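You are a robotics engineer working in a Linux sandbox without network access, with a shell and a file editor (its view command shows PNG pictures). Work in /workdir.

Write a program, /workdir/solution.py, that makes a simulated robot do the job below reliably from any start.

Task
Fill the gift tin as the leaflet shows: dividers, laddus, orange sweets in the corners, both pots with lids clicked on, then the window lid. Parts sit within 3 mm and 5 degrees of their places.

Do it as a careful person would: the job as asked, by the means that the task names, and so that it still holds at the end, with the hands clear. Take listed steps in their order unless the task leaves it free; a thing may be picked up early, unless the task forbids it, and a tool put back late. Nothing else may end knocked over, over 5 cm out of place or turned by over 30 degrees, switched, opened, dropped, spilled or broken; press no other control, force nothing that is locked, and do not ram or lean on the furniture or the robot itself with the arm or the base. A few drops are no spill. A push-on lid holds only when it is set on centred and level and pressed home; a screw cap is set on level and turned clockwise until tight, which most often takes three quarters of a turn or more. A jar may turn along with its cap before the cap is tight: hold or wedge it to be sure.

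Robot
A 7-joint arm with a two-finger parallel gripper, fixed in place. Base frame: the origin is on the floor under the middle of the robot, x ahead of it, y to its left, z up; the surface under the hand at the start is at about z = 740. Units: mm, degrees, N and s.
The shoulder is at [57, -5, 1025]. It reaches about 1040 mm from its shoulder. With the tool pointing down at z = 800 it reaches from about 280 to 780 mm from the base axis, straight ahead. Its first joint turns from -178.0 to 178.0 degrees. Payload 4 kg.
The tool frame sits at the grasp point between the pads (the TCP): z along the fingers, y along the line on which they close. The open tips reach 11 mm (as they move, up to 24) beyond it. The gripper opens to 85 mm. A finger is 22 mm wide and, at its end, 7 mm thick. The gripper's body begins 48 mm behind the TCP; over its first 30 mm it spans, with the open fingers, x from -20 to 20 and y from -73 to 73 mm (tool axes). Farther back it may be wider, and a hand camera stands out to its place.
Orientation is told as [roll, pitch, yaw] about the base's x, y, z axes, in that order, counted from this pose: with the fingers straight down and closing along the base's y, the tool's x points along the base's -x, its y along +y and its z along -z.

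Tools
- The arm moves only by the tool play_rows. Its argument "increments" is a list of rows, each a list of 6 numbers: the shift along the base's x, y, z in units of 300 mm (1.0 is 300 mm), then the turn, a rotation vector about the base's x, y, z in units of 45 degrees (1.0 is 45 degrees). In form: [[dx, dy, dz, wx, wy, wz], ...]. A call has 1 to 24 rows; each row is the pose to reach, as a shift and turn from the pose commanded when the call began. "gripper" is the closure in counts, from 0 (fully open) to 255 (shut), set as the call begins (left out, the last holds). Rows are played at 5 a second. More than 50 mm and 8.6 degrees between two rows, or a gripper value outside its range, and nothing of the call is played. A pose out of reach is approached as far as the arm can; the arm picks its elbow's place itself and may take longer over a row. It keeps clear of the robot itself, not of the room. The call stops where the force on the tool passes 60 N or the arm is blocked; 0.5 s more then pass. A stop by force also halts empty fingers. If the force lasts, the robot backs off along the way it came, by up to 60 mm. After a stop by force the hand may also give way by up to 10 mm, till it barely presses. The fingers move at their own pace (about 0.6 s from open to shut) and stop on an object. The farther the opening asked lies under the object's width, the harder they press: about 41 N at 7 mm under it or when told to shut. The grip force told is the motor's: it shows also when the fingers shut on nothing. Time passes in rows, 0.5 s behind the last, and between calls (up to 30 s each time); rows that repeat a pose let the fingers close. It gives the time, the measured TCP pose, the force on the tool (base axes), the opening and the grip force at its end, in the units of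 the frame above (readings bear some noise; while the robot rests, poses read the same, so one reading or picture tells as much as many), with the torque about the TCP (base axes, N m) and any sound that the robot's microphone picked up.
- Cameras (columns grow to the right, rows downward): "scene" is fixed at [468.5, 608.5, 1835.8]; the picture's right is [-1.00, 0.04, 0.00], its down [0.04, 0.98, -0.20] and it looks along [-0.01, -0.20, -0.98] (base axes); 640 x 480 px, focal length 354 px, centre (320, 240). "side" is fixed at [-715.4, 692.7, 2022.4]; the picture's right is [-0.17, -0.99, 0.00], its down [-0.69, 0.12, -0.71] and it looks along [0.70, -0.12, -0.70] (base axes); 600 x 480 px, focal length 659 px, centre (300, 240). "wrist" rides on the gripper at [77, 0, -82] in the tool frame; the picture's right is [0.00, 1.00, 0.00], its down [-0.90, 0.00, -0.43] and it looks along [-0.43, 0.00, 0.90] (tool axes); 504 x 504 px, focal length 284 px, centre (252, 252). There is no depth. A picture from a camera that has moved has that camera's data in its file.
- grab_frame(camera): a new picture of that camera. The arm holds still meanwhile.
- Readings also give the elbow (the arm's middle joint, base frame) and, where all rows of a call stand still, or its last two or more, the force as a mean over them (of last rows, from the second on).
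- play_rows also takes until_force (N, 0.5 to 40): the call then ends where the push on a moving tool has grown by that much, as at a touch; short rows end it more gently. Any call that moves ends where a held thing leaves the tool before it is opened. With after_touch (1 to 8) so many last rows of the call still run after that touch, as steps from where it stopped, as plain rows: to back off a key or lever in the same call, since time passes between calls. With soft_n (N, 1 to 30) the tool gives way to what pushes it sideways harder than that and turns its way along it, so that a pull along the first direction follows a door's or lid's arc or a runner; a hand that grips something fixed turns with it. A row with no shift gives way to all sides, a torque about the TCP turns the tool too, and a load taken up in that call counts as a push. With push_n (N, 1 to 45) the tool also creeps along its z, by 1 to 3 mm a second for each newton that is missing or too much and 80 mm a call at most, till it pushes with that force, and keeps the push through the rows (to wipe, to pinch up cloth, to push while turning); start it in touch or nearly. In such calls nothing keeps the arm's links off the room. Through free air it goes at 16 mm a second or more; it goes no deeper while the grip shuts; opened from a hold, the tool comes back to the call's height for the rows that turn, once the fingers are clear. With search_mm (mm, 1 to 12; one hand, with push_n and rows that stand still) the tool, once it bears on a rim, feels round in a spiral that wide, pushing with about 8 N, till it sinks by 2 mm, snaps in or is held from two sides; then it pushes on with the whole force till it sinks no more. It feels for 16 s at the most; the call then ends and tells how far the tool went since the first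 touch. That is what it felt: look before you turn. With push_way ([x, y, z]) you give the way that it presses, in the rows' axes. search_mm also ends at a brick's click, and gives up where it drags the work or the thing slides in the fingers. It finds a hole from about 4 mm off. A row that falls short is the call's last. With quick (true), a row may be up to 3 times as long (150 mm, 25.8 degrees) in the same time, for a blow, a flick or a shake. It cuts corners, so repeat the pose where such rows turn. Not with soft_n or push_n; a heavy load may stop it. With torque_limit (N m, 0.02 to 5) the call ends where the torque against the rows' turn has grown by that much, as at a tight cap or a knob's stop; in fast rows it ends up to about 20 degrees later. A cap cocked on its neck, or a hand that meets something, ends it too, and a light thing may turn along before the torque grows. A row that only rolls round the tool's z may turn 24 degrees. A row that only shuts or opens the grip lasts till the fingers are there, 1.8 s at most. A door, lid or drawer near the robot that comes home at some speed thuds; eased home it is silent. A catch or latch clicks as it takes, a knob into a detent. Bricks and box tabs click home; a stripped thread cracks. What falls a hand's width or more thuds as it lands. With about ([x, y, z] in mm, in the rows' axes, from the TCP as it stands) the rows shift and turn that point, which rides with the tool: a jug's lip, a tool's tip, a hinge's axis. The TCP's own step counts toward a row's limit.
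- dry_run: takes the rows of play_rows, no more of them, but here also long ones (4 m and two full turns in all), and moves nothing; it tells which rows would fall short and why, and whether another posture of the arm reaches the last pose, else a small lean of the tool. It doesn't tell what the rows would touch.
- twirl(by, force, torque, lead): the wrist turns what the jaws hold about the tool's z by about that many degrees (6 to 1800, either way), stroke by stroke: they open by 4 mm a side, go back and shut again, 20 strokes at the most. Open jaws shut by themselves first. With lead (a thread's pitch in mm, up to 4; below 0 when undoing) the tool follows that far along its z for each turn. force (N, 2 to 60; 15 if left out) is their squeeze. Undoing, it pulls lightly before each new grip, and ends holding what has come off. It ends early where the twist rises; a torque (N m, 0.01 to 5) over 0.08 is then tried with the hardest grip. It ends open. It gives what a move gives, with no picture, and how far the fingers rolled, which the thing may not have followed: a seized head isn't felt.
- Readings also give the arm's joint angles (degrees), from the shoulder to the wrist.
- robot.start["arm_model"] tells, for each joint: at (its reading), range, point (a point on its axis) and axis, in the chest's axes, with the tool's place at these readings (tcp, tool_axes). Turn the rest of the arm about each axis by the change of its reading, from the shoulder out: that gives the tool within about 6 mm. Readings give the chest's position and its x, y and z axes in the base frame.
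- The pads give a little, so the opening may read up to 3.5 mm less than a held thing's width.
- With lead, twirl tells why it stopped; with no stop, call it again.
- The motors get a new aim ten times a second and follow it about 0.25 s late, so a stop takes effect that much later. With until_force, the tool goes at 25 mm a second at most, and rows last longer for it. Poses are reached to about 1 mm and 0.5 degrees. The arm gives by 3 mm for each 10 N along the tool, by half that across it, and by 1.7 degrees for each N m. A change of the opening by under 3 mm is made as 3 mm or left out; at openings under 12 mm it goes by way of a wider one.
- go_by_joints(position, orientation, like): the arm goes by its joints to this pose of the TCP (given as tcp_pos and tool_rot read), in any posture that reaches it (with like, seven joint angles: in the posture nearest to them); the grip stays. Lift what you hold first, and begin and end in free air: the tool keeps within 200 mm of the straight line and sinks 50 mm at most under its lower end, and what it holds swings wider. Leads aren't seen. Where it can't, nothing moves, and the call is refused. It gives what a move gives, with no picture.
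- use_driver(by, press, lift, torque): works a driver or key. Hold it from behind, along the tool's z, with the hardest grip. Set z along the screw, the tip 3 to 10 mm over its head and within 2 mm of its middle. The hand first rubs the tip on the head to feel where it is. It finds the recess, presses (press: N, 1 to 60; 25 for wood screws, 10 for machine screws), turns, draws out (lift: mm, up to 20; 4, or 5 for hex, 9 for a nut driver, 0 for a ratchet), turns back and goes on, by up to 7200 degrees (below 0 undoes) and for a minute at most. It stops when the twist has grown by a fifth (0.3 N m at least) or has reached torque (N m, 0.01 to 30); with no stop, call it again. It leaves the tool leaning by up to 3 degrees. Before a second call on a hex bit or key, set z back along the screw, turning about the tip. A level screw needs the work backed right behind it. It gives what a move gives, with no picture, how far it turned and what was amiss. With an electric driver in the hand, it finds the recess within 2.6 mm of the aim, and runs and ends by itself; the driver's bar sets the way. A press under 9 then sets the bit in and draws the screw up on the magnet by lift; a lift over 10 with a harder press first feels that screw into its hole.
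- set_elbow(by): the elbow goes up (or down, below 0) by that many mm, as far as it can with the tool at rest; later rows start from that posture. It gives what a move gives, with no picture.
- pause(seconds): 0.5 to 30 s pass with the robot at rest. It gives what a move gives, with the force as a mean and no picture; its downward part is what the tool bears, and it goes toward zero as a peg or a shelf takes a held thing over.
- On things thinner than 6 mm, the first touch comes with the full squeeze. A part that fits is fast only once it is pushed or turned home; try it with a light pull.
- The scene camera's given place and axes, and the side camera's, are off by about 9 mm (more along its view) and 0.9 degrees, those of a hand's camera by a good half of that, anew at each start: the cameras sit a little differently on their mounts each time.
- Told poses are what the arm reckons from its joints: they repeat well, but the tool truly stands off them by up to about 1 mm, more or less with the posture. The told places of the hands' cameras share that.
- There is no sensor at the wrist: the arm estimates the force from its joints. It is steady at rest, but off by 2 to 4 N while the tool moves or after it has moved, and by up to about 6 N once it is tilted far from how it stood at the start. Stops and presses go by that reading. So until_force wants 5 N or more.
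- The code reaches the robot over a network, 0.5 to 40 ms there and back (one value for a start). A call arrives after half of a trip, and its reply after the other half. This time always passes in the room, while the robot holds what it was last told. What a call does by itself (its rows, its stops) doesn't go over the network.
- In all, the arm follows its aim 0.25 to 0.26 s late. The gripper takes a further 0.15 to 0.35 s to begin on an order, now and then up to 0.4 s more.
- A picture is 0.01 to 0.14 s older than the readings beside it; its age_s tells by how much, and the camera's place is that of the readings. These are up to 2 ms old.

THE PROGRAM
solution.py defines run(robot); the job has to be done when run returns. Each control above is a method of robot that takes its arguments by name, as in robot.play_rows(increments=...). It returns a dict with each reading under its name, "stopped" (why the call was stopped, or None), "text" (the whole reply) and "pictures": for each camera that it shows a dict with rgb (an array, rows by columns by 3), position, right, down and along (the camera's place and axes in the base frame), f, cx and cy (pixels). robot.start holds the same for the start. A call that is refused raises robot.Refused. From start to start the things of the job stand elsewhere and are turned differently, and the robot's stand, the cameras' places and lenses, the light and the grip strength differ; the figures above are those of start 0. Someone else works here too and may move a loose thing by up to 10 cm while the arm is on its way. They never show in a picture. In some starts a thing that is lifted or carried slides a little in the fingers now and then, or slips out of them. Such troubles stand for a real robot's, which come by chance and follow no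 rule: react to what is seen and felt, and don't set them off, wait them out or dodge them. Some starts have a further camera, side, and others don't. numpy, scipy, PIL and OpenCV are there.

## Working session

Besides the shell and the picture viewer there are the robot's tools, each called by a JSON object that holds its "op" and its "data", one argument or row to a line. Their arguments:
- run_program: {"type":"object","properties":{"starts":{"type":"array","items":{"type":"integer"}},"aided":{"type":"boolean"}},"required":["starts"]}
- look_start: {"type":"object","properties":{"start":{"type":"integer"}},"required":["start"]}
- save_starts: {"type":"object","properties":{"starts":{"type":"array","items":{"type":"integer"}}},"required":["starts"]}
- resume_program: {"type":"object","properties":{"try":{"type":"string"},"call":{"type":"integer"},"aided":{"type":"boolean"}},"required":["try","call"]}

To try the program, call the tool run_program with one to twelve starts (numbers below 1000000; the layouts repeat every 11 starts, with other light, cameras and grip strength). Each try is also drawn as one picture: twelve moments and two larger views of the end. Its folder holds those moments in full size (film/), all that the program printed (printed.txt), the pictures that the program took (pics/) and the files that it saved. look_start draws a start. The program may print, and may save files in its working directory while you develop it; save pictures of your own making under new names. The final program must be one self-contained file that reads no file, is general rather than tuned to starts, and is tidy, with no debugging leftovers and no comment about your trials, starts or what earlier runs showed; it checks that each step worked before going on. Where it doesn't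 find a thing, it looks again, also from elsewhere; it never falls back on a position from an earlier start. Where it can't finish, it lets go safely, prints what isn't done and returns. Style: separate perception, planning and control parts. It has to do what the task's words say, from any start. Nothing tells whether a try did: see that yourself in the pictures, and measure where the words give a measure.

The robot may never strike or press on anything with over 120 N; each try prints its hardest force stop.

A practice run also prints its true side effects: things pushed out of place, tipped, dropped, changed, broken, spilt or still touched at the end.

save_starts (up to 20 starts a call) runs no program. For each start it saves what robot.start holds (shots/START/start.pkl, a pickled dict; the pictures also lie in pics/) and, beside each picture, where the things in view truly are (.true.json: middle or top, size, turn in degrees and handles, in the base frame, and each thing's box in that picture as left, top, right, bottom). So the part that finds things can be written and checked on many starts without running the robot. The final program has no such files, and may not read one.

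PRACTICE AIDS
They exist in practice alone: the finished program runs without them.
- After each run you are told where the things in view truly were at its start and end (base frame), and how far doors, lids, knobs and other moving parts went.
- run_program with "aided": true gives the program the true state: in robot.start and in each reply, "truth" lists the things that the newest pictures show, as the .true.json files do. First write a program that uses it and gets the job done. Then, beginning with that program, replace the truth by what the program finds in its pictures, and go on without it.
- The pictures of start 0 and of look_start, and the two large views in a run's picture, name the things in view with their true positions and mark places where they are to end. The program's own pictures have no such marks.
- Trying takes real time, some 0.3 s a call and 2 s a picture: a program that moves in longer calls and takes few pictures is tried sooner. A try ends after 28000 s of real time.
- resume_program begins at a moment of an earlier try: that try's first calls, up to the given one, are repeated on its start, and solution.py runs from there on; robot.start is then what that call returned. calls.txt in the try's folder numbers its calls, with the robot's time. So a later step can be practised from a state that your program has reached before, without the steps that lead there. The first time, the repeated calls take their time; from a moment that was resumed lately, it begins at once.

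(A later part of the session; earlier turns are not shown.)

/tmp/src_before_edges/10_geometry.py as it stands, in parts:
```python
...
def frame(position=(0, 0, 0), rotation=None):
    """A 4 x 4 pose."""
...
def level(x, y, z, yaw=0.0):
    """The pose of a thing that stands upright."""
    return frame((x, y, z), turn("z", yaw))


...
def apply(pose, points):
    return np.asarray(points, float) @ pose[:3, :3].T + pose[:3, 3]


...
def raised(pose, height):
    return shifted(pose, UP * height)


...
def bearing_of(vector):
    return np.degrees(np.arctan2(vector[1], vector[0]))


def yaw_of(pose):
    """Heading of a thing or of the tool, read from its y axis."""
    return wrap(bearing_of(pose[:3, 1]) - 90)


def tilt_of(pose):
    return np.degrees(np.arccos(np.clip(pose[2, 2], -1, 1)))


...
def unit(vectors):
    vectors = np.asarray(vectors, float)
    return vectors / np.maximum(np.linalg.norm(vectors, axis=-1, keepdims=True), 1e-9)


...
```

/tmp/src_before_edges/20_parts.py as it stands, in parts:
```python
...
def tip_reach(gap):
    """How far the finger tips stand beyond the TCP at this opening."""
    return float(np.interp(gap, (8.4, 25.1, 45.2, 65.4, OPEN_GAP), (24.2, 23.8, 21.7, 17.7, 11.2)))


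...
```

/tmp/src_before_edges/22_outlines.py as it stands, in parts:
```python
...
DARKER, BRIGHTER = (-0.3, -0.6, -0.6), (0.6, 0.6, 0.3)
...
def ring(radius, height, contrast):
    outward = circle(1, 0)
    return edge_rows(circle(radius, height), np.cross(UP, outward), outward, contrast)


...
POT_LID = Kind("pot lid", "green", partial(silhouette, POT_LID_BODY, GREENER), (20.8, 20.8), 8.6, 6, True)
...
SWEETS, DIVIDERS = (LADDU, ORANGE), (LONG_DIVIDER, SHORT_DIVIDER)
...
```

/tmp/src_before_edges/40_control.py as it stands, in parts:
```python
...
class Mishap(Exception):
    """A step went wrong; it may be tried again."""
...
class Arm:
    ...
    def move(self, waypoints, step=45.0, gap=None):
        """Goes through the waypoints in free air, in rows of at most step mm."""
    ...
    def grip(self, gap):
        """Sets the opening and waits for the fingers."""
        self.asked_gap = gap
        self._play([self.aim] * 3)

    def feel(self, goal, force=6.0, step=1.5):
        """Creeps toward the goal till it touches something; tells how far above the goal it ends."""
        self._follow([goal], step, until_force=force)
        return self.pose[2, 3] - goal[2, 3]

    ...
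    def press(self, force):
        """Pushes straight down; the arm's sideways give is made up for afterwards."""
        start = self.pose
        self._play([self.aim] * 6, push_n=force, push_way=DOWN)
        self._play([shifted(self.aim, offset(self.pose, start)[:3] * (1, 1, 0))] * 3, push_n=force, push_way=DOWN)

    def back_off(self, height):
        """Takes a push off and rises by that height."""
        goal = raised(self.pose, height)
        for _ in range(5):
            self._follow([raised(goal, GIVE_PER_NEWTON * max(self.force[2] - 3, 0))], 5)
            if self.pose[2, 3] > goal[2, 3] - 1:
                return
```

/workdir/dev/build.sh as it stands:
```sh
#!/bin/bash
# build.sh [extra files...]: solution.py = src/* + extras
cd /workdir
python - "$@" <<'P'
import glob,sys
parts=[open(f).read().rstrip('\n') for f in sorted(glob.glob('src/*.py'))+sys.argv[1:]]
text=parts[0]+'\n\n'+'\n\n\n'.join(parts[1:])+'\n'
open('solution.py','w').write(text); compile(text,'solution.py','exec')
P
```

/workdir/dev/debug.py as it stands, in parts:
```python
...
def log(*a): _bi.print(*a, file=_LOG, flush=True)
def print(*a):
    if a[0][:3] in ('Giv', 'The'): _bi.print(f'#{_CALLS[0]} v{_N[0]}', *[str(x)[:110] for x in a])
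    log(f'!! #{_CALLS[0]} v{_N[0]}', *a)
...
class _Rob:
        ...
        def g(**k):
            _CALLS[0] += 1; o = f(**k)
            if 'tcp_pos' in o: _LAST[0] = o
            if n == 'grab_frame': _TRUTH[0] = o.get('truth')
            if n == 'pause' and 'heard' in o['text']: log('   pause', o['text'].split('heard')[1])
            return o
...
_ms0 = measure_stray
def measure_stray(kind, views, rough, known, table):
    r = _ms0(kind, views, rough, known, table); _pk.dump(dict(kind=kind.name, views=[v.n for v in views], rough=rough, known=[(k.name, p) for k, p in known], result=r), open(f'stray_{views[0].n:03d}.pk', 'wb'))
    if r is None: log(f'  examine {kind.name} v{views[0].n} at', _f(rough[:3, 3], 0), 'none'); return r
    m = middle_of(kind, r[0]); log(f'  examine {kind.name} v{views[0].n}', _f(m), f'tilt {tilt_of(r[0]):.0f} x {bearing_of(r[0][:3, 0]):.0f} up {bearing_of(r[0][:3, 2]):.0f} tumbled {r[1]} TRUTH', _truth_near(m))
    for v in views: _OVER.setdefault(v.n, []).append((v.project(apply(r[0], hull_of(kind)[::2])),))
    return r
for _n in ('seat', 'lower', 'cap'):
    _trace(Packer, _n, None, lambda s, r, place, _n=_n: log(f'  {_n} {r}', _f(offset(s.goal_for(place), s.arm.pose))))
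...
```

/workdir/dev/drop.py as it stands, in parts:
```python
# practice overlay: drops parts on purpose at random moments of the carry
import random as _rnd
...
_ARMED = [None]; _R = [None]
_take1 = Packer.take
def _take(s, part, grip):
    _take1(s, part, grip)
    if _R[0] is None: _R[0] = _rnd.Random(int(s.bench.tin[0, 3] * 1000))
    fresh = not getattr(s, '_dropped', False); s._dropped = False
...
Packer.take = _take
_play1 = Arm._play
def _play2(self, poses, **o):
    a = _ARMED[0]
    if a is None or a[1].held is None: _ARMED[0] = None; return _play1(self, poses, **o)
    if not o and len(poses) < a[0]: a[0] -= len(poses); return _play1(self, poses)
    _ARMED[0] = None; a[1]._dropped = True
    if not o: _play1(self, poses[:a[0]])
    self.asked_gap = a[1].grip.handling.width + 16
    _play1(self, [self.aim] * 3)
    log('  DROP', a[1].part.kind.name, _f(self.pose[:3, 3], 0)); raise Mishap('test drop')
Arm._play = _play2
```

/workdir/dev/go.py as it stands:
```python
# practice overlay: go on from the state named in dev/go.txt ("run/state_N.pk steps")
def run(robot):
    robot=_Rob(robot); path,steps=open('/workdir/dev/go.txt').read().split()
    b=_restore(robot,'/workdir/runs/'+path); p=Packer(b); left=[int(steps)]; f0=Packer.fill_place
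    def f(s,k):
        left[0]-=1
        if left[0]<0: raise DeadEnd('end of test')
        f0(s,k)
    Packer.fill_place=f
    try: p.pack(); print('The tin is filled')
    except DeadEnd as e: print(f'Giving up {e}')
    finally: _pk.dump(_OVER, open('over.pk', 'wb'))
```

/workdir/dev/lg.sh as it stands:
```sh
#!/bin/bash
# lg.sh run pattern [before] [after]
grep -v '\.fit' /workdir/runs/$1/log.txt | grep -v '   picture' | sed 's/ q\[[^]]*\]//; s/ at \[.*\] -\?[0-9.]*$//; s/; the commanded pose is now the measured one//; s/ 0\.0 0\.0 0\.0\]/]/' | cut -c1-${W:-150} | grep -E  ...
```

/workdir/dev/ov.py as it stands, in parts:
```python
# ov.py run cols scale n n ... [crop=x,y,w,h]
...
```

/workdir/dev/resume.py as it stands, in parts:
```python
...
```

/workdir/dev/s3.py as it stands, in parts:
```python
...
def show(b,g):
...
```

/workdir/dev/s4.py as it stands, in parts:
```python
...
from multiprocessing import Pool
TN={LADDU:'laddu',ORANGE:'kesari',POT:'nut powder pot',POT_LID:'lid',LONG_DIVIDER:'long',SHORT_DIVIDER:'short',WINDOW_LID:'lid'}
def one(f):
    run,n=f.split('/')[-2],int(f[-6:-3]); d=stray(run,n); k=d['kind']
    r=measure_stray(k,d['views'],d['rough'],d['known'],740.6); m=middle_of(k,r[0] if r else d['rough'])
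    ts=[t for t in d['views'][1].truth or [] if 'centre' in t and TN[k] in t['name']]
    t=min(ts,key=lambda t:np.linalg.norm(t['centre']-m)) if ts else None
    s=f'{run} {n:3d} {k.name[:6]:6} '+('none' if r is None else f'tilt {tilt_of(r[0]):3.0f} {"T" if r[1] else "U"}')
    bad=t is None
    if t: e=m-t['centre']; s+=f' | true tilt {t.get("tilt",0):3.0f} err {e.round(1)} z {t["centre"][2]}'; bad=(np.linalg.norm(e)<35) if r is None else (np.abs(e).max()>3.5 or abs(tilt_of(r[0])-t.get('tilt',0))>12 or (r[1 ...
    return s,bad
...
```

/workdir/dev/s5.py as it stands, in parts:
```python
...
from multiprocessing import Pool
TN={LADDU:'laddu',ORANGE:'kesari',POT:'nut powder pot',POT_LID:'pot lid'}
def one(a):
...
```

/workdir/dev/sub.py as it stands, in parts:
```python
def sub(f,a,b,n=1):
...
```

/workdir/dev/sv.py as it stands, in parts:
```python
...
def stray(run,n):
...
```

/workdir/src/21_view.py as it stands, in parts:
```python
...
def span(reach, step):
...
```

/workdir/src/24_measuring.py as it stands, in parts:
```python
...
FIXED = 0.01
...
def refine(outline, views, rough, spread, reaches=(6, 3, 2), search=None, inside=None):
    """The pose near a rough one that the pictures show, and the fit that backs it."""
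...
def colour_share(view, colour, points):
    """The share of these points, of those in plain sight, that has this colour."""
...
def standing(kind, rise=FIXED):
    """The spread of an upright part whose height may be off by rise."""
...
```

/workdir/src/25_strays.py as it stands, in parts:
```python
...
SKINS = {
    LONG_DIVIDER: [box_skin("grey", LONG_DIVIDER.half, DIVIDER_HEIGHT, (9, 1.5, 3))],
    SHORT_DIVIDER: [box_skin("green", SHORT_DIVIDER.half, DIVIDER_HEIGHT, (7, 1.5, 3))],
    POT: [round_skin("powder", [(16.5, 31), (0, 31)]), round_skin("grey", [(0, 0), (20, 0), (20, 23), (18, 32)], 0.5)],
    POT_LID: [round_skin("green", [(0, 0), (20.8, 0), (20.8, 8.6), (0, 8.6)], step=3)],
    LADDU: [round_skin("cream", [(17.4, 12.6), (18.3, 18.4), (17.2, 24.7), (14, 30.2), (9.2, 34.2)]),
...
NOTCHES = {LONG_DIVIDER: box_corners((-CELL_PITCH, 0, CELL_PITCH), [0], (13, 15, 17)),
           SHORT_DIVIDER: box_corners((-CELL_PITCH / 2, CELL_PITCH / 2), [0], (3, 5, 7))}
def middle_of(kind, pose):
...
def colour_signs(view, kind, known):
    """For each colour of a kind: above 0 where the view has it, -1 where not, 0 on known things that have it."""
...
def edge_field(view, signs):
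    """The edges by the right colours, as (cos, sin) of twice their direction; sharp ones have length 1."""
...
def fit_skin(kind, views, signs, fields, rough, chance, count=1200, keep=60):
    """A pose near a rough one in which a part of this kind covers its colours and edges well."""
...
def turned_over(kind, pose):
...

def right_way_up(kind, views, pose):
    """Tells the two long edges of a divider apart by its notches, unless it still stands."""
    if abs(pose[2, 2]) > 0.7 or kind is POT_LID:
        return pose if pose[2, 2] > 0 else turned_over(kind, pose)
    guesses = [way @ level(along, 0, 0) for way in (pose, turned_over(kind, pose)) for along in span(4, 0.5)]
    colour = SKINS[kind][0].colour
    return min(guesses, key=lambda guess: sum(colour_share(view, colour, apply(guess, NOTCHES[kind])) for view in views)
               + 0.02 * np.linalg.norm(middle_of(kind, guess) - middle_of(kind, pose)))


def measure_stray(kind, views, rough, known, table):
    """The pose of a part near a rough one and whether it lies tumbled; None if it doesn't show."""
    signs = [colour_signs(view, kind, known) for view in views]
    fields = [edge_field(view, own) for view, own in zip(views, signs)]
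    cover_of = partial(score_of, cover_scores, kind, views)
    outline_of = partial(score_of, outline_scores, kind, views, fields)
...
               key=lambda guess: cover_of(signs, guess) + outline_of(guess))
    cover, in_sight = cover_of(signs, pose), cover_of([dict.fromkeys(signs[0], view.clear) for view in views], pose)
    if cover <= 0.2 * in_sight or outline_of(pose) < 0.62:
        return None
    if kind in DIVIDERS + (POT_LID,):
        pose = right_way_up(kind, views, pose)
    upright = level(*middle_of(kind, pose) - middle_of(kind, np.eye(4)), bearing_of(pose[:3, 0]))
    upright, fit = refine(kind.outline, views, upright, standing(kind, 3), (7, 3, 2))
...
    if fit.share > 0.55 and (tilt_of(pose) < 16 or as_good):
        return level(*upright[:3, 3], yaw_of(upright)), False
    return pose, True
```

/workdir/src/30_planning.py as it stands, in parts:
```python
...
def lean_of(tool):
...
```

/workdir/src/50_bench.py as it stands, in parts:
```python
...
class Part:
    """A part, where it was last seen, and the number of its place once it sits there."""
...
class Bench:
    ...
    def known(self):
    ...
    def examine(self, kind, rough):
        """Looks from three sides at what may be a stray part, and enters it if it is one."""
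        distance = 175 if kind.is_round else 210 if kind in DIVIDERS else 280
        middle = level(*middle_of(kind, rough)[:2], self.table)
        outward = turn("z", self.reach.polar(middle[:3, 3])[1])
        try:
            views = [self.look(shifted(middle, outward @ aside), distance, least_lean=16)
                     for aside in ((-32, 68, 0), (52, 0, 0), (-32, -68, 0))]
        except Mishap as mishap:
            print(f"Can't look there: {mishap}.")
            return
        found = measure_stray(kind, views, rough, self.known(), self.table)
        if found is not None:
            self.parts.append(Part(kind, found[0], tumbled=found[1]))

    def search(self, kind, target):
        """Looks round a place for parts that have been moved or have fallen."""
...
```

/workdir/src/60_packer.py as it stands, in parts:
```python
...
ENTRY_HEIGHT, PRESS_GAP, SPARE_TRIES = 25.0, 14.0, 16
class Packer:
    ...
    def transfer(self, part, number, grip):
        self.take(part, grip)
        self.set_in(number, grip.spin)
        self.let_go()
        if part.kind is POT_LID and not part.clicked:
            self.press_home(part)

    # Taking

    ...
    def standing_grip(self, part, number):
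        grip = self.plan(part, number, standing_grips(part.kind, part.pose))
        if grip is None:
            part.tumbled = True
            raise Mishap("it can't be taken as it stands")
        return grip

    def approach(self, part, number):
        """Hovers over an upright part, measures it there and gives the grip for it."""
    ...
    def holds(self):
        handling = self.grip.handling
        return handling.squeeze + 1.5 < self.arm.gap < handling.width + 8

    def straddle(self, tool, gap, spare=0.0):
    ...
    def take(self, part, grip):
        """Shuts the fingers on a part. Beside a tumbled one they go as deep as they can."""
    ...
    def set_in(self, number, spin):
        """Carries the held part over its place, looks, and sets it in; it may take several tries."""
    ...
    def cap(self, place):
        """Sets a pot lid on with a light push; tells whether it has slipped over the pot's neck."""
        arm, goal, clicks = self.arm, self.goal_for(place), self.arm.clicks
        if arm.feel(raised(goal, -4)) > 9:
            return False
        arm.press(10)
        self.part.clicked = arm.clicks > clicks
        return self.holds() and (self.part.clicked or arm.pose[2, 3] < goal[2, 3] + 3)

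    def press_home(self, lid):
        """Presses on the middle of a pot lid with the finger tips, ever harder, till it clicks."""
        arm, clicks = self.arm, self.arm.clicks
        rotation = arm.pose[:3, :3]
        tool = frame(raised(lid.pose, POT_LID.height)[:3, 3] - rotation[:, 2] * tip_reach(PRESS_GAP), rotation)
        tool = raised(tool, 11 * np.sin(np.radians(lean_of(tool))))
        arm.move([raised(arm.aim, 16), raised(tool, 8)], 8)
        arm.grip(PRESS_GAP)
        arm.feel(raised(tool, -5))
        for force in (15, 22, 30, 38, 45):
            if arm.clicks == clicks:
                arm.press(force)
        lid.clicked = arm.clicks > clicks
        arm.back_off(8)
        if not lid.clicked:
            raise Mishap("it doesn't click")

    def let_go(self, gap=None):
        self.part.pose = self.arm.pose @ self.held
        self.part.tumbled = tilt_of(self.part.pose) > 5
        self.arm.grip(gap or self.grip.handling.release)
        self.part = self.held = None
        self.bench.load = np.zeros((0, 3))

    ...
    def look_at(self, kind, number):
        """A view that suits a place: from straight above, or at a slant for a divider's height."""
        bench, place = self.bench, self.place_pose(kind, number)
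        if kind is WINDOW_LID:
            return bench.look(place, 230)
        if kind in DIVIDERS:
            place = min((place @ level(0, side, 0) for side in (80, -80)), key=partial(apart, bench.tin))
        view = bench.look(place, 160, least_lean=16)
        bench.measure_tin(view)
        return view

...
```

```bash
cd /workdir; cat > /tmp/e.py <<'E'
exec(open('/workdir/dev/sub.py').read())
sub('25','''def right_way_up(kind, views, pose):
    """Tells the two long edges of a divider apart by its notches, unless it still stands."""
    if abs(pose[2, 2]) > 0.7 or kind is POT_LID:
''','''def mouth_score(view, lid):
    """Above 0 if a pot lid's open side shows where this pose has it, below 0 if its top shows there."""
    turned_to_eye = unit(lid[:3, 3] - view.camera[:3, 3]) @ lid[:3, 2]
    _, fit = refine(lambda eye: ring(18.3, 0, DARKER), [view], lid, (0.7, 0.7) + (FIXED,) * 4, (2, 2))
    return max(turned_to_eye - 0.25, 0) * (fit.share - 0.6)


def lid_way_up(views, pose, expected):
    return max(pose, turned_over(POT_LID, pose),
               key=lambda lid: sum(mouth_score(view, lid) for view in views) + 0.12 * lid[:3, 2] @ expected[:3, 2])


def divider_way_up(kind, views, pose):
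    """Tells the two long edges of a divider apart by its notches, unless it still stands."""
    if abs(pose[2, 2]) > 0.7:
''')
sub('25','''    if kind in DIVIDERS + (POT_LID,):
        pose = right_way_up(kind, views, pose)
''','''    if kind in DIVIDERS:
        pose = divider_way_up(kind, views, pose)
    if kind is POT_LID:
        pose = lid_way_up(views, pose, rough)
''')
sub('25','as_good = kind.is_round and upright','as_good = kind in SWEETS and upright')
sub('60','''        self.take(part, grip)
        self.set_in(number, grip.spin)
        self.let_go()
        if part.kind is POT_LID and not part.clicked:
            self.press_home(part)
''','''        self.take(part, grip)
        clicks = self.arm.clicks
        self.set_in(number, grip.spin)
        self.let_go()
        if part.kind is POT_LID:
            self.press_home(part, clicks)
''')
sub('60','''        self.part.clicked = arm.clicks > clicks
        return self.holds() and (self.part.clicked or arm.pose[2, 3] < goal[2, 3] + 3)
''','''        return self.holds() and (arm.clicks > clicks or arm.pose[2, 3] < goal[2, 3] + 3)
''')
t=open('/workdir/src/60_packer.py').read()
a=t.index('    def press_home'); b=t.index('    def let_go')
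t=t[:a]+'''    def press_home(self, lid, clicks):
        """Presses on the middle of a pot lid with the finger tips, ever harder, unless a new click has been heard."""
        arm = self.arm
        if arm.clicks == clicks:
            rotation = arm.pose[:3, :3]
            tool = frame(raised(lid.pose, POT_LID.height)[:3, 3] - rotation[:, 2] * tip_reach(PRESS_GAP), rotation)
            tool = raised(tool, 11 * np.sin(np.radians(lean_of(tool))))
            arm.move([raised(arm.aim, 16), raised(tool, 8)], 8)
            arm.grip(PRESS_GAP)
            arm.feel(raised(tool, -5))
            for force in (15, 22, 30, 38, 45):
                if arm.clicks == clicks:
                    arm.press(force)
            arm.back_off(8)
        lid.clicked = arm.clicks > clicks
        if not lid.clicked:
            raise Mishap("it doesn't click")

'''+t[b:]
open('/workdir/src/60_packer.py','w').write(t)
sub('60','''        return handling.squeeze + 1.5 < self.arm.gap < handling.width + 8
''','''        return handling.squeeze + 1.5 < self.arm.gap < 1.15 * handling.width + 1.5
''')
sub('60','''            raise Mishap("it can't be taken as it stands")
        return grip
''','''            raise Mishap("it can't be taken as it stands")
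        beside_another = part.kind in DIVIDERS and self.setbacks == 2
        return replace(grip, rise=grip.handling.higher) if beside_another else grip
''')
sub('/workdir/dev/drop.py','''    if not o and len(poses) < a[0]: a[0] -= len(poses); return _play1(self, poses)
''','''    if not o and len(poses) < a[0]:
        a[0] -= len(poses); _play1(self, poses)
        if self.stopped: _ARMED[0] = None
        return
''')
sub('/workdir/dev/s4.py',"POT_LID:'lid'","POT_LID:'pot lid'")
E
python /tmp/e.py; grep -h -A2 '  take ' runs/02[03]_*/log.txt runs/013*/log.txt >/dev/null; python - <<'E'
import re,glob,collections
G=collections.defaultdict(list)
for f in glob.glob('/workdir/runs/0[12]*/log.txt'):
    k=None
    for l in open(f):
        m=re.match(r'  take (.*?) (cost|at)',l)
        if m: k=m[1]+(' E' if 'gap 32' in l and 'roll 0' in l.replace('-0','0') else '')
        m=re.search(r'n=3 .*gap (\S+)/(\d+) g(\d+)',l)
        if k and m and int(m[3])>5: G[k].append(float(m[1])); k=None
for k,v in G.items(): v=sorted(v); print(k,len(v),v[:3],v[len(v)//2],v[-5:])
E
cat > /tmp/a.py <<'E'
exec(open('/workdir/dev/sv.py').read())
for run,ns in (('023_start36',(47,93)),('023_start34',(46,53))):
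    for n in ns:
        d=stray(run,n); r=measure_stray(d['kind'],d['views'],d['rough'],d['known'],740.3); print(run,n,middle_of(POT_LID,r[0]),tilt_of(r[0]),r[1])
E
python /tmp/a.py
```

```text
long divider 19 [2.6, 2.6, 2.6] 2.8 [2.9, 2.9, 3.1, 3.1, 3.3]
long divider E 2 [20.1, 20.1] 20.1 [20.1, 20.1]
short divider 37 [2.6, 2.6, 2.6] 2.9 [5.9, 5.9, 5.9, 5.9, 5.9]
pot 8 [39.6, 39.6, 39.7] 39.9 [39.7, 39.9, 39.9, 40.0, 40.0]
pot lid 30 [40.4, 40.8, 40.8] 41.5 [41.6, 41.6, 41.6, 41.6, 41.6]
laddu 12 [34.8, 34.8, 36.0] 36.5 [36.5, 36.5, 36.8, 36.8, 36.8]
short divider E 4 [20.1, 20.1, 20.1] 20.1 [20.1, 20.1, 20.1, 20.1]
orange sweet 9 [36.4, 36.8, 37.2] 37.2 [37.2, 37.2, 37.2, 37.2, 37.7]
023_start36 47 [ 533.76 -347.45  745.64] 0.0 False
023_start36 93 [ 374.49 -525.75  742.53] 171.07147281469605 True
023_start34 46 [ 635.56 -125.98  782.03] 8.537736462515939e-07 False
023_start34 53 [ 497.59 -349.69  771.81] 0.0 False
```

```bash
cd /workdir; cat > /tmp/e.py <<'E'
exec(open('/workdir/dev/sub.py').read())
t=open('/workdir/src/25_strays.py').read()
a=t.index('def lid_way_up')
t=t[:a]+'''def lid_way_up(views, pose, expected):
    return max(pose, turned_over(POT_LID, pose),
               key=lambda lid: sum(mouth_score(view, lid) for view in views) + 0.12 * lid[:3, 2] @ expected[:3, 2])


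def divider_way_up(kind, views, pose):
    """Tells the two long edges of a divider apart by its notches."""
    guesses = [way @ level(along, 0, 0) for way in (pose, turned_over(kind, pose)) for along in span(4, 0.5)]
    colour = SKINS[kind][0].colour
    return min(guesses, key=lambda guess: sum(colour_share(view, colour, apply(guess, NOTCHES[kind])) for view in views)
               + 0.02 * np.linalg.norm(middle_of(kind, guess) - middle_of(kind, pose)))


def measure_stray(kind, views, rough, known, table):
    """The pose of a part near a rough one, exactly level if it stands upright; None if it doesn't show."""
    signs = [colour_signs(view, kind, known) for view in views]
    fields = [edge_field(view, own) for view, own in zip(views, signs)]
    cover_of = partial(score_of, cover_scores, kind, views)
    outline_of = partial(score_of, outline_scores, kind, views, fields)
    pose = max((fit_skin(kind, views, signs, fields, rough, np.random.default_rng(seed)) for seed in range(2)),
               key=lambda guess: cover_of(signs, guess) + outline_of(guess))
    cover, in_sight = cover_of(signs, pose), cover_of([dict.fromkeys(signs[0], view.clear) for view in views], pose)
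    if cover <= 0.2 * in_sight or outline_of(pose) < 0.62:
        return None
    if kind in DIVIDERS + (POT_LID,) and pose[2, 2] < 0:
        pose = turned_over(kind, pose)
    upright = level(*middle_of(kind, pose) - middle_of(kind, np.eye(4)), bearing_of(pose[:3, 0]))
    upright, fit = refine(kind.outline, views, upright, standing(kind, 3), (7, 3, 2))
    as_good = kind.is_round and upright[2, 3] < table + 12 and cover_of(signs, upright) > 0.87 * cover
    if fit.share > 0.55 and (tilt_of(pose) < 16 or as_good):
        pose = level(*upright[:3, 3], yaw_of(upright))
    if kind is POT_LID:
        return lid_way_up(views, pose, rough)
    return divider_way_up(kind, views, pose) if kind in DIVIDERS and tilt_of(pose) > 45 else pose
'''
open('/workdir/src/25_strays.py','w').write(t)
sub('50','''        found = measure_stray(kind, views, rough, self.known(), self.table)
        if found is not None:
            self.parts.append(Part(kind, found[0], tumbled=found[1]))
''','''        pose = measure_stray(kind, views, rough, self.known(), self.table)
        if pose is not None:
            self.parts.append(Part(kind, pose, tumbled=tilt_of(pose) > 0.1))
''')
sub('60','1.15 * handling.width + 1.5','min(handling.width + 8, 1.6 * handling.width)')
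sub('/workdir/dev/debug.py','r = _ms0(kind, views, rough, known, table); _pk','r = _ms0(kind, views, rough, known, table); r = None if r is None else (r, tilt_of(r) > .1); _pk')
sub('/workdir/dev/debug.py','''[::2])),))
    return r
''','''[::2])),))
    return r[0]
''')
sub('/workdir/dev/s4.py',"d['known'],740.6); m=","d['known'],740.6); r=None if r is None else (r,tilt_of(r)>.1); m=")
E
python /tmp/e.py; cat > /tmp/a.py <<'E'
exec(open('/workdir/dev/sv.py').read())
for run,ns in (('023_start36',(47,55,64,93,112)),('023_start34',(46,53))):
    for n in ns:
        d=stray(run,n); r=measure_stray(d['kind'],d['views'],level(*d['rough'][:3,3]),d['known'],740.3); print(run,n,middle_of(POT_LID,r),tilt_of(r))
E
python /tmp/a.py; ls runs/023_start36/state_* | sed 's/.*state_//; s/.pk//' | sort -n | sed -n 10,18p | xargs;  dev/lg.sh 023_start36 'DROP pot lid \[578' 0 5
```

```text
023_start36 47 [ 533.76 -347.45  745.64] 180.0
023_start36 55 [ 533.13 -347.43  746.  ] 180.0
023_start36 64 [ 533.4  -347.75  745.69] 180.0
023_start36 93 [ 373.73 -525.19  746.27] 180.0
023_start36 112 [ 541.27 -415.82  745.54] 179.99999914622634
023_start34 46 [ 635.56 -125.98  782.03] 8.537736462515939e-07
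023_start34 53 [ 497.59 -349.69  771.81] 0.0
228 246 256 300 349 385 395 440 459
  DROP pot lid [578 -342 826]
!! #255 v45 Pot lid: test drop.
  forget pot lid [578.5 -342.0 739.5]
   #256 n=3 z=826.5 e[-0.2 0.0 -0.5 -0.1 0.0 0.0] F[0 0 -1] gap 57.2/57 g0 
===== pot lid 0 t=481
  search pot lid [578 -342 739]
```

```bash
cd /workdir; echo "023_start36/state_256.pk 5" > dev/go.txt; dev/build.sh dev/debug.py dev/resume.py dev/go.py
```

```text
(no output)
```

{"op": "resume_program", "data": {
  "try": "023_start36",
  "call": 256,
  "aided": true
}}

```text
start 36: the program ran to its end; ended at 728 s after 142 calls; force stops 0; side effects: none; picture: runs/024_start36/film.png
truly, at the start (base frame, mm): long divider middle [647.0, -261.0, 762.0], turned 1.0 degrees; long divider middle [647.0, -288.0, 762.0], turned 1.0 degrees; short divider middle [647.0, -315.0, 762.0], turned 1.0 degrees; short divider middle [648.0, -342.0, 762.0], turned 1.0 degrees; short divider middle [648.0, -369.0, 762.0], turned 1.0 degrees; rava laddu middle [557.0, 286.0, 762.0], turned -67.0 degrees; rava laddu middle [583.0, 224.0, 762.0], turned -67.0 degrees; rava laddu middle [609.0, 162.0, 762.0], turned -67.0 degrees; rava laddu middle [636.0, 101.0, 762.0], turned -67.0 degrees; rava laddu middle [619.0, 312.0, 762.0], turned -67.0 degrees; rava laddu middle [646.0, 251.0, 762.0], turned -67.0 degrees; kesari sweet middle [672.0, 189.0, 762.0], turned -67.0 degrees; kesari sweet middle [698.0, 127.0, 762.0], turned -67.0 degrees; kesari sweet middle [682.0, 339.0, 762.0], turned -67.0 degrees; kesari sweet middle [708.0, 277.0, 762.0], turned -67.0 degrees; nut powder pot middle [734.0, 216.0, 760.0], turned -67.0 degrees
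truly, at the end (base frame, mm): long divider middle [662.0, -100.0, 760.0], turned 90.0 degrees; long divider middle [610.0, -100.0, 760.0], turned 90.0 degrees; short divider middle [636.0, -151.0, 760.0], turned 0.0 degrees; short divider middle [636.0, -49.0, 760.0], turned 0.0 degrees; short divider middle [636.0, -100.0, 760.0], turned 0.0 degrees; rava laddu middle [557.0, 286.0, 762.0], turned -67.0 degrees; rava laddu middle [583.0, 224.0, 762.0], turned -67.0 degrees; rava laddu middle [609.0, 162.0, 762.0], turned -67.0 degrees; rava laddu middle [636.0, 101.0, 762.0], turned -67.0 degrees; rava laddu middle [585.0, -75.0, 768.0], turned -90.0 degrees; rava laddu middle [646.0, 251.0, 762.0], turned -67.0 degrees; kesari sweet middle [672.0, 189.0, 762.0], turned -67.0 degrees; kesari sweet middle [698.0, 127.0, 762.0], turned -67.0 degrees; kesari sweet middle [682.0, 339.0, 762.0], turned -67.0 degrees; kesari sweet middle [708.0, 277.0, 762.0], turned -67.0 degrees; nut powder pot middle [635.0, -126.0, 766.0], turned -88.0 degrees
#142 v22 Giving up end of test
```

```bash
cd /workdir; W=130 dev/lg.sh 024_start36 '=====|examine|take|set_down|!!|sits|heard|cap '; python dev/ov.py 024_start36 3 1.5 6-8 crop=252,200,400,250
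```

```text
===== pot lid 0 t=481
--
  examine pot lid v2 [533.7 -347.4 745.8] tilt 180 x 113 up 23 tumbled True TRUTH short divider [635.0, -151.0, 760.0] d[101.3 196
--
  take pot lid cost 104.4 at [533.7 -347.4 745.8] tilt 180 lean -24 roll -0 twist -33 rise 3.9 gap 56 spin 0.0 stretch 702 in hand
--
  set_down [711.1 -546.5 760.1] tilt 86 lean 70 twist 0
--
  examine pot lid v6 [719.6 -544.2 762.1] tilt 91 x -79 up -40 tumbled True TRUTH short divider [635.0, -151.0, 760.0] d[-84.6 393
===== pot lid 0 t=534
--
  take pot lid cost 59.2 at [719.6 -544.2 762.1] tilt 91 lean 36 roll -0 twist -0 rise 0.0 gap 56 spin 0.0 stretch 663 in hand [0.
--
  set_down [606.7 -528.0 756.0] tilt 57 lean 70 twist -0
--
  examine pot lid v10 [608.4 -529.1 743.5] tilt 0 x 137 up 0 tumbled False TRUTH short divider [635.0, -151.0, 760.0] d[26.6 378.1
===== pot lid 0 t=575
--
  take pot lid cost 5.9 at [608.3 -529.1 743.5] tilt 0 lean 12 roll 0 twist 1 rise 0.0 gap 56 spin 0 stretch 697 in hand [-2.3 0.0
--
  cap True [0.9 -0.1 0.0 -0.1 -0.1 -0.3]
--
   #76 n=6 push_=22 z=810.8 e[0.7 0.2 -0.7 0.0 -0.5 0.1] F[-2 1 22] gap 14.8/14 g1  heard: snap
--
  sits True pot lid 0 [0.1 -0.9 0.0]
===== pot lid 1 t=630
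--
  take pot lid cost 0.8 at [410.9 -320.8 743.8] tilt 0 lean 0 roll 0 twist 6 rise 0.0 gap 56 spin 0 stretch 478 in hand [0.0 0.0 1
--
  cap True [0.6 -0.4 0.3 0.0 0.0 -0.3]
--
   #108 n=6 push_=30 z=808.9 e[1.0 -1.1 -2.0 0.0 -0.2 0.1] F[-1 2 28] gap 12.3/14 g2  heard: snap
--
  sits False pot lid 1 [3.0 0.7 0.0]
--
  sits True pot lid 1 [-0.6 -0.4 0.0]
===== laddu 0 t=697
--
  take laddu cost 1.1 at [618.6 312.5 762.5] tilt 0 lean -0 roll -0 twist -6 rise 0.0 gap 52 spin 0 stretch 644 in hand [0.0 0.0 2
--
  sits True laddu 0 [0.8 -0.5 0.0]
!! #142 v22 Giving up end of test
```

View /tmp/m1.png

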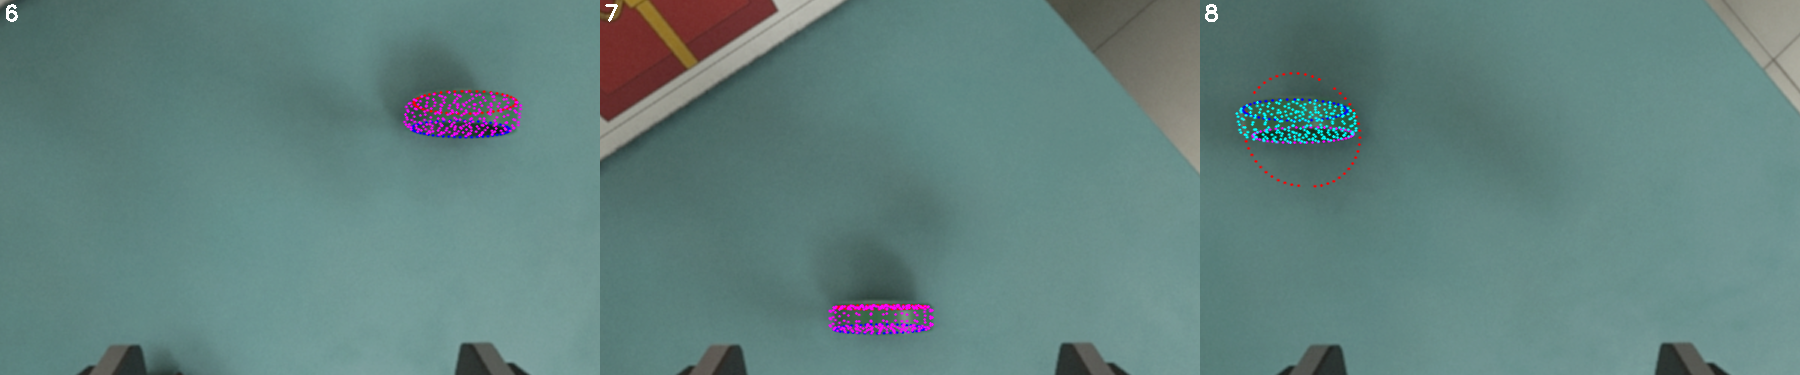

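```bash
cd /workdir; dev/build.sh dev/debug.py dev/drop.py
```

```text
(no output)
```

{"op": "run_program", "data": {
  "starts": [34,35,37,38],
  "aided": true
}}

```text
start 34: the program ran to its end; ended at 163 s after 79 calls; force stops 0; side effects: none; picture: runs/025_start34/film.png
truly, at the start (base frame, mm): long divider middle [626.0, -321.0, 762.0], turned 5.0 degrees; long divider middle [628.0, -348.0, 762.0], turned 5.0 degrees; short divider middle [630.0, -375.0, 762.0], turned 5.0 degrees; short divider middle [632.0, -402.0, 762.0], turned 5.0 degrees; short divider middle [634.0, -429.0, 762.0], turned 5.0 degrees; rava laddu middle [614.0, 250.0, 762.0], turned -84.0 degrees; rava laddu middle [621.0, 184.0, 762.0], turned -84.0 degrees; rava laddu middle [629.0, 117.0, 762.0], turned -84.0 degrees; rava laddu middle [636.0, 51.0, 762.0], turned -84.0 degrees; rava laddu middle [681.0, 258.0, 762.0], turned -84.0 degrees; rava laddu middle [689.0, 191.0, 762.0], turned -84.0 degrees; kesari sweet middle [696.0, 125.0, 762.0], turned -84.0 degrees; kesari sweet middle [704.0, 58.0, 762.0], turned -84.0 degrees; kesari sweet middle [749.0, 265.0, 762.0], turned -84.0 degrees; kesari sweet middle [756.0, 199.0, 762.0], turned -84.0 degrees; nut powder pot middle [764.0, 132.0, 760.0], turned -84.0 degrees
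truly, at the end (base frame, mm): long divider middle [609.0, -150.0, 760.0], turned -90.0 degrees; long divider middle [626.0, -293.0, 741.0], turned 1.0 degrees; short divider middle [630.0, -376.0, 762.0], turned 5.0 degrees; short divider middle [632.0, -402.0, 762.0], turned 5.0 degrees; short divider middle [634.0, -429.0, 762.0], turned 5.0 degrees; rava laddu middle [614.0, 250.0, 762.0], turned -84.0 degrees; rava laddu middle [621.0, 184.0, 762.0], turned -84.0 degrees; rava laddu middle [629.0, 117.0, 762.0], turned -84.0 degrees; rava laddu middle [636.0, 51.0, 762.0], turned -84.0 degrees; rava laddu middle [681.0, 258.0, 762.0], turned -84.0 degrees; rava laddu middle [689.0, 191.0, 762.0], turned -84.0 degrees; kesari sweet middle [696.0, 125.0, 762.0], turned -84.0 degrees; kesari sweet middle [704.0, 58.0, 762.0], turned -84.0 degrees; kesari sweet middle [749.0, 265.0, 762.0], turned -84.0 degrees; kesari sweet middle [756.0, 199.0, 762.0], turned -84.0 degrees; nut powder pot middle [764.0, 132.0, 760.0], turned -84.0 degrees
#78 v21 Giving up: a long divider keeps going wrong. Not done: long divider, short divider, pot, pot lid, laddu, orange sweet, window lid

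start 35: the program ran to its end; ended at 1529 s after 928 calls; force stops 0; side effects: none; picture: runs/025_start35/film.png
truly, at the start (base frame, mm): long divider middle [575.0, -389.0, 762.0], turned -1.0 degrees; long divider middle [575.0, -416.0, 762.0], turned -1.0 degrees; short divider middle [574.0, -443.0, 762.0], turned -1.0 degrees; short divider middle [574.0, -470.0, 762.0], turned -1.0 degrees; short divider middle [573.0, -497.0, 762.0], turned -1.0 degrees; rava laddu middle [590.0, 222.0, 762.0], turned -102.0 degrees; rava laddu middle [576.0, 157.0, 762.0], turned -102.0 degrees; rava laddu middle [562.0, 91.0, 762.0], turned -102.0 degrees; rava laddu middle [548.0, 26.0, 762.0], turned -102.0 degrees; rava laddu middle [656.0, 208.0, 762.0], turned -102.0 degrees; rava laddu middle [642.0, 142.0, 762.0], turned -102.0 degrees; kesari sweet middle [628.0, 77.0, 762.0], turned -102.0 degrees; kesari sweet middle [614.0, 11.0, 762.0], turned -102.0 degrees; kesari sweet middle [723.0, 194.0, 762.0], turned -102.0 degrees; kesari sweet middle [709.0, 128.0, 762.0], turned -102.0 degrees; nut powder pot middle [695.0, 63.0, 760.0], turned -102.0 degrees
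truly, at the end (base frame, mm): long divider middle [661.0, -201.0, 760.0], turned 90.0 degrees; long divider middle [611.0, -201.0, 760.0], turned -90.0 degrees; short divider middle [636.0, -252.0, 760.0], turned 0.0 degrees; short divider middle [636.0, -151.0, 760.0], turned 0.0 degrees; short divider middle [636.0, -202.0, 760.0], turned 0.0 degrees; rava laddu middle [584.0, -227.0, 768.0], turned -90.0 degrees; rava laddu middle [687.0, -226.0, 768.0], turned 90.0 degrees; rava laddu middle [636.0, -124.0, 768.0], turned -128.0 degrees; rava laddu middle [558.0, 35.0, 762.0], turned 164.0 degrees; rava laddu middle [586.0, -176.0, 768.0], turned -90.0 degrees; rava laddu middle [688.0, -175.0, 768.0], turned 134.0 degrees; kesari sweet middle [628.0, 77.0, 762.0], turned -102.0 degrees; kesari sweet middle [615.0, 11.0, 762.0], turned -102.0 degrees; kesari sweet middle [723.0, 194.0, 762.0], turned -102.0 degrees; kesari sweet middle [709.0, 128.0, 762.0], turned -102.0 degrees; nut powder pot middle [636.0, -176.0, 766.0], turned -89.0 degrees
#927 v178 Giving up: a laddu keeps going wrong. Not done: laddu, orange sweet, window lid

start 37: the program ran to its end; ended at 986 s after 585 calls; force stops 0; side effects: none; picture: runs/025_start37/film.png
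truly, at the start (base frame, mm): long divider middle [559.0, 402.0, 762.0], turned 45.0 degrees; long divider middle [578.0, 383.0, 762.0], turned 45.0 degrees; short divider middle [597.0, 364.0, 762.0], turned 45.0 degrees; short divider middle [617.0, 345.0, 762.0], turned 45.0 degrees; short divider middle [636.0, 326.0, 762.0], turned 45.0 degrees; rava laddu middle [45.0, 689.0, 762.0], turned -43.0 degrees; rava laddu middle [95.0, 644.0, 762.0], turned -43.0 degrees; rava laddu middle [144.0, 598.0, 762.0], turned -43.0 degrees; rava laddu middle [193.0, 553.0, 762.0], turned -43.0 degrees; rava laddu middle [91.0, 739.0, 762.0], turned -43.0 degrees; rava laddu middle [141.0, 694.0, 762.0], turned -43.0 degrees; kesari sweet middle [190.0, 648.0, 762.0], turned -43.0 degrees; kesari sweet middle [239.0, 603.0, 762.0], turned -43.0 degrees; kesari sweet middle [137.0, 789.0, 762.0], turned -43.0 degrees; kesari sweet middle [187.0, 744.0, 762.0], turned -43.0 degrees; nut powder pot middle [236.0, 699.0, 760.0], turned -43.0 degrees
truly, at the end (base frame, mm): long divider middle [432.0, 502.0, 760.0], turned 135.0 degrees; long divider middle [468.0, 538.0, 760.0], turned 135.0 degrees; short divider middle [486.0, 485.0, 760.0], turned 45.0 degrees; short divider middle [414.0, 557.0, 760.0], turned 45.0 degrees; short divider middle [449.0, 520.0, 760.0], turned 45.0 degrees; rava laddu middle [432.0, 466.0, 768.0], turned 144.0 degrees; rava laddu middle [597.0, 674.0, 758.0], turned 55.0 degrees; rava laddu middle [504.0, 538.0, 768.0], turned -45.0 degrees; rava laddu middle [395.0, 575.0, 768.0], turned -44.0 degrees; rava laddu middle [396.0, 502.0, 768.0], turned -45.0 degrees; rava laddu middle [468.0, 575.0, 768.0], turned -45.0 degrees; kesari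 sweet middle [190.0, 648.0, 762.0], turned -43.0 degrees; kesari sweet middle [239.0, 603.0, 762.0], turned -43.0 degrees; kesari sweet middle [137.0, 789.0, 762.0], turned -43.0 degrees; kesari sweet middle [187.0, 744.0, 762.0], turned -43.0 degrees; nut powder pot middle [433.0, 539.0, 766.0], turned -43.0 degrees
#584 v117 Giving up: a laddu keeps going wrong. Not done: laddu, orange sweet, window lid

start 38: the program ran to its end; ended at 1800 s after 983 calls; force stops 0; side effects: none; picture: runs/025_start38/film.png
truly, at the start (base frame, mm): long divider middle [621.0, 180.0, 762.0], turned 30.0 degrees; long divider middle [635.0, 156.0, 762.0], turned 30.0 degrees; short divider middle [648.0, 133.0, 762.0], turned 30.0 degrees; short divider middle [662.0, 109.0, 762.0], turned 30.0 degrees; short divider middle [675.0, 86.0, 762.0], turned 30.0 degrees; rava laddu middle [190.0, 540.0, 762.0], turned -37.0 degrees; rava laddu middle [244.0, 499.0, 762.0], turned -37.0 degrees; rava laddu middle [298.0, 459.0, 762.0], turned -37.0 degrees; rava laddu middle [351.0, 419.0, 762.0], turned -37.0 degrees; rava laddu middle [231.0, 594.0, 762.0], turned -37.0 degrees; rava laddu middle [285.0, 554.0, 762.0], turned -37.0 degrees; kesari sweet middle [338.0, 514.0, 762.0], turned -37.0 degrees; kesari sweet middle [392.0, 473.0, 762.0], turned -37.0 degrees; kesari sweet middle [272.0, 648.0, 762.0], turned -37.0 degrees; kesari sweet middle [326.0, 608.0, 762.0], turned -37.0 degrees; nut powder pot middle [379.0, 568.0, 760.0], turned -37.0 degrees
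truly, at the end (base frame, mm): long divider middle [610.0, 397.0, 760.0], turned 135.0 degrees; long divider middle [574.0, 360.0, 760.0], turned -45.0 degrees; short divider middle [628.0, 342.0, 760.0], turned 45.0 degrees; short divider middle [556.0, 414.0, 760.0], turned 45.0 degrees; short divider middle [592.0, 379.0, 760.0], turned 45.0 degrees; rava laddu middle [573.0, 324.0, 768.0], turned -9.0 degrees; rava laddu middle [645.0, 396.0, 768.0], turned -36.0 degrees; rava laddu middle [535.0, 432.0, 768.0], turned -43.0 degrees; rava laddu middle [645.0, 324.0, 768.0], turned -45.0 degrees; rava laddu middle [537.0, 360.0, 768.0], turned 141.0 degrees; rava laddu middle [609.0, 433.0, 768.0], turned -43.0 degrees; kesari sweet middle [680.0, 360.0, 768.0], turned -162.0 degrees; kesari sweet middle [610.0, 289.0, 768.0], turned -48.0 degrees; kesari sweet middle [501.0, 398.0, 768.0], turned 137.0 degrees; kesari sweet middle [573.0, 468.0, 768.0], turned -44.0 degrees; nut powder pot middle [573.0, 397.0, 766.0], turned -44.0 degrees
#982 v180 The tin is filled and closed.
```

```bash
cd /workdir; wc -l src/*; ls; ls dev; cat dev/sum.sh dev/lg.sh dev/build.sh dev/drop.py
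```

```text
    15 src/00_header.py
    89 src/10_geometry.py
    40 src/20_parts.py
   216 src/21_view.py
   156 src/22_outlines.py
    62 src/23_finders.py
   163 src/24_measuring.py
   211 src/25_strays.py
   156 src/30_planning.py
   150 src/31_grips.py
   106 src/32_rescue.py
   106 src/40_control.py
   264 src/50_bench.py
   393 src/60_packer.py
  2127 total
dev
pics
runs
shots
show.py
solution.py
src
start0
base.py
build.sh
cal.py
cases.py
debug.py
dims.py
drop.py
ex1.py
ex2.py
go.py
go.txt
joint.pk
joint.py
lg.sh
lib.py
mont.py
ov.py
resume.py
s1.py
s2.py
s3.py
s4.py
s4skip.txt
s5.py
sub.py
sum.sh
sv.py
t1.py
t2.py
t3.py
t4.py
t5.py
t6.py
t7.py
zoom.py
#!/bin/bash
# sum.sh run : the recovery events of a run
W=${W:-190} /workdir/dev/lg.sh $1 'DROP|examine|take.*(tilt [1-9]|gap [234]0|gap 32)|set_down|!!|sits False|(seat|lower|cap) False' | grep -v '^--\|test drop' | sed 's/ TRUTH [a-z ]*\[[^]]*\]/ TRUTH/; s/ tumbled True/ T/; s/ tumbled False/ U/; s/ stretch.*//; s/; the commanded.*//; s/orange sweet/orange/; s/ divider//; s/ spin [0-9.]*//; s/ yaw [-0-9.]*//; s/\([0-9][0-9][0-9]\)\.[0-9]/\1/g; s/^ *//'
#!/bin/bash
# lg.sh run pattern [before] [after]
grep -v '\.fit' /workdir/runs/$1/log.txt | grep -v '   picture' | sed 's/ q\[[^]]*\]//; s/ at \[.*\] -\?[0-9.]*$//; s/; the commanded pose is now the measured one//; s/ 0\.0 0\.0 0\.0\]/]/' | cut -c1-${W:-150} | grep -E -B${3:-0} -A${4:-0} -- "$2"
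#!/bin/bash
# build.sh [extra files...]: solution.py = src/* + extras
cd /workdir
python - "$@" <<'P'
import glob,sys
parts=[open(f).read().rstrip('\n') for f in sorted(glob.glob('src/*.py'))+sys.argv[1:]]
text=parts[0]+'\n\n'+'\n\n\n'.join(parts[1:])+'\n'
open('solution.py','w').write(text); compile(text,'solution.py','exec')
P
# practice overlay: drops parts on purpose at random moments of the carry
import random as _rnd
_CHANCE = {LONG_DIVIDER: .4, SHORT_DIVIDER: .4, POT: 0, POT_LID: .3, LADDU: .35, ORANGE: .35, WINDOW_LID: .6}
_ARMED = [None]; _R = [None]
_take1 = Packer.take
def _take(s, part, grip):
    _take1(s, part, grip)
    if _R[0] is None: _R[0] = _rnd.Random(int(s.bench.tin[0, 3] * 1000))
    fresh = not getattr(s, '_dropped', False); s._dropped = False
    if _R[0].random() < _CHANCE[part.kind] * (1 if fresh else .15): _ARMED[0] = [_R[0].randint(3, 24), s]
Packer.take = _take
_play1 = Arm._play
def _play2(self, poses, **o):
    a = _ARMED[0]
    if a is None or a[1].held is None: _ARMED[0] = None; return _play1(self, poses, **o)
    if not o and len(poses) < a[0]:
        a[0] -= len(poses); _play1(self, poses)
        if self.stopped: _ARMED[0] = None
        return
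    _ARMED[0] = None; a[1]._dropped = True
    if not o: _play1(self, poses[:a[0]])
    self.asked_gap = a[1].grip.handling.width + 16
    _play1(self, [self.aim] * 3)
    log('  DROP', a[1].part.kind.name, _f(self.pose[:3, 3], 0)); raise Mishap('test drop')
Arm._play = _play2
```

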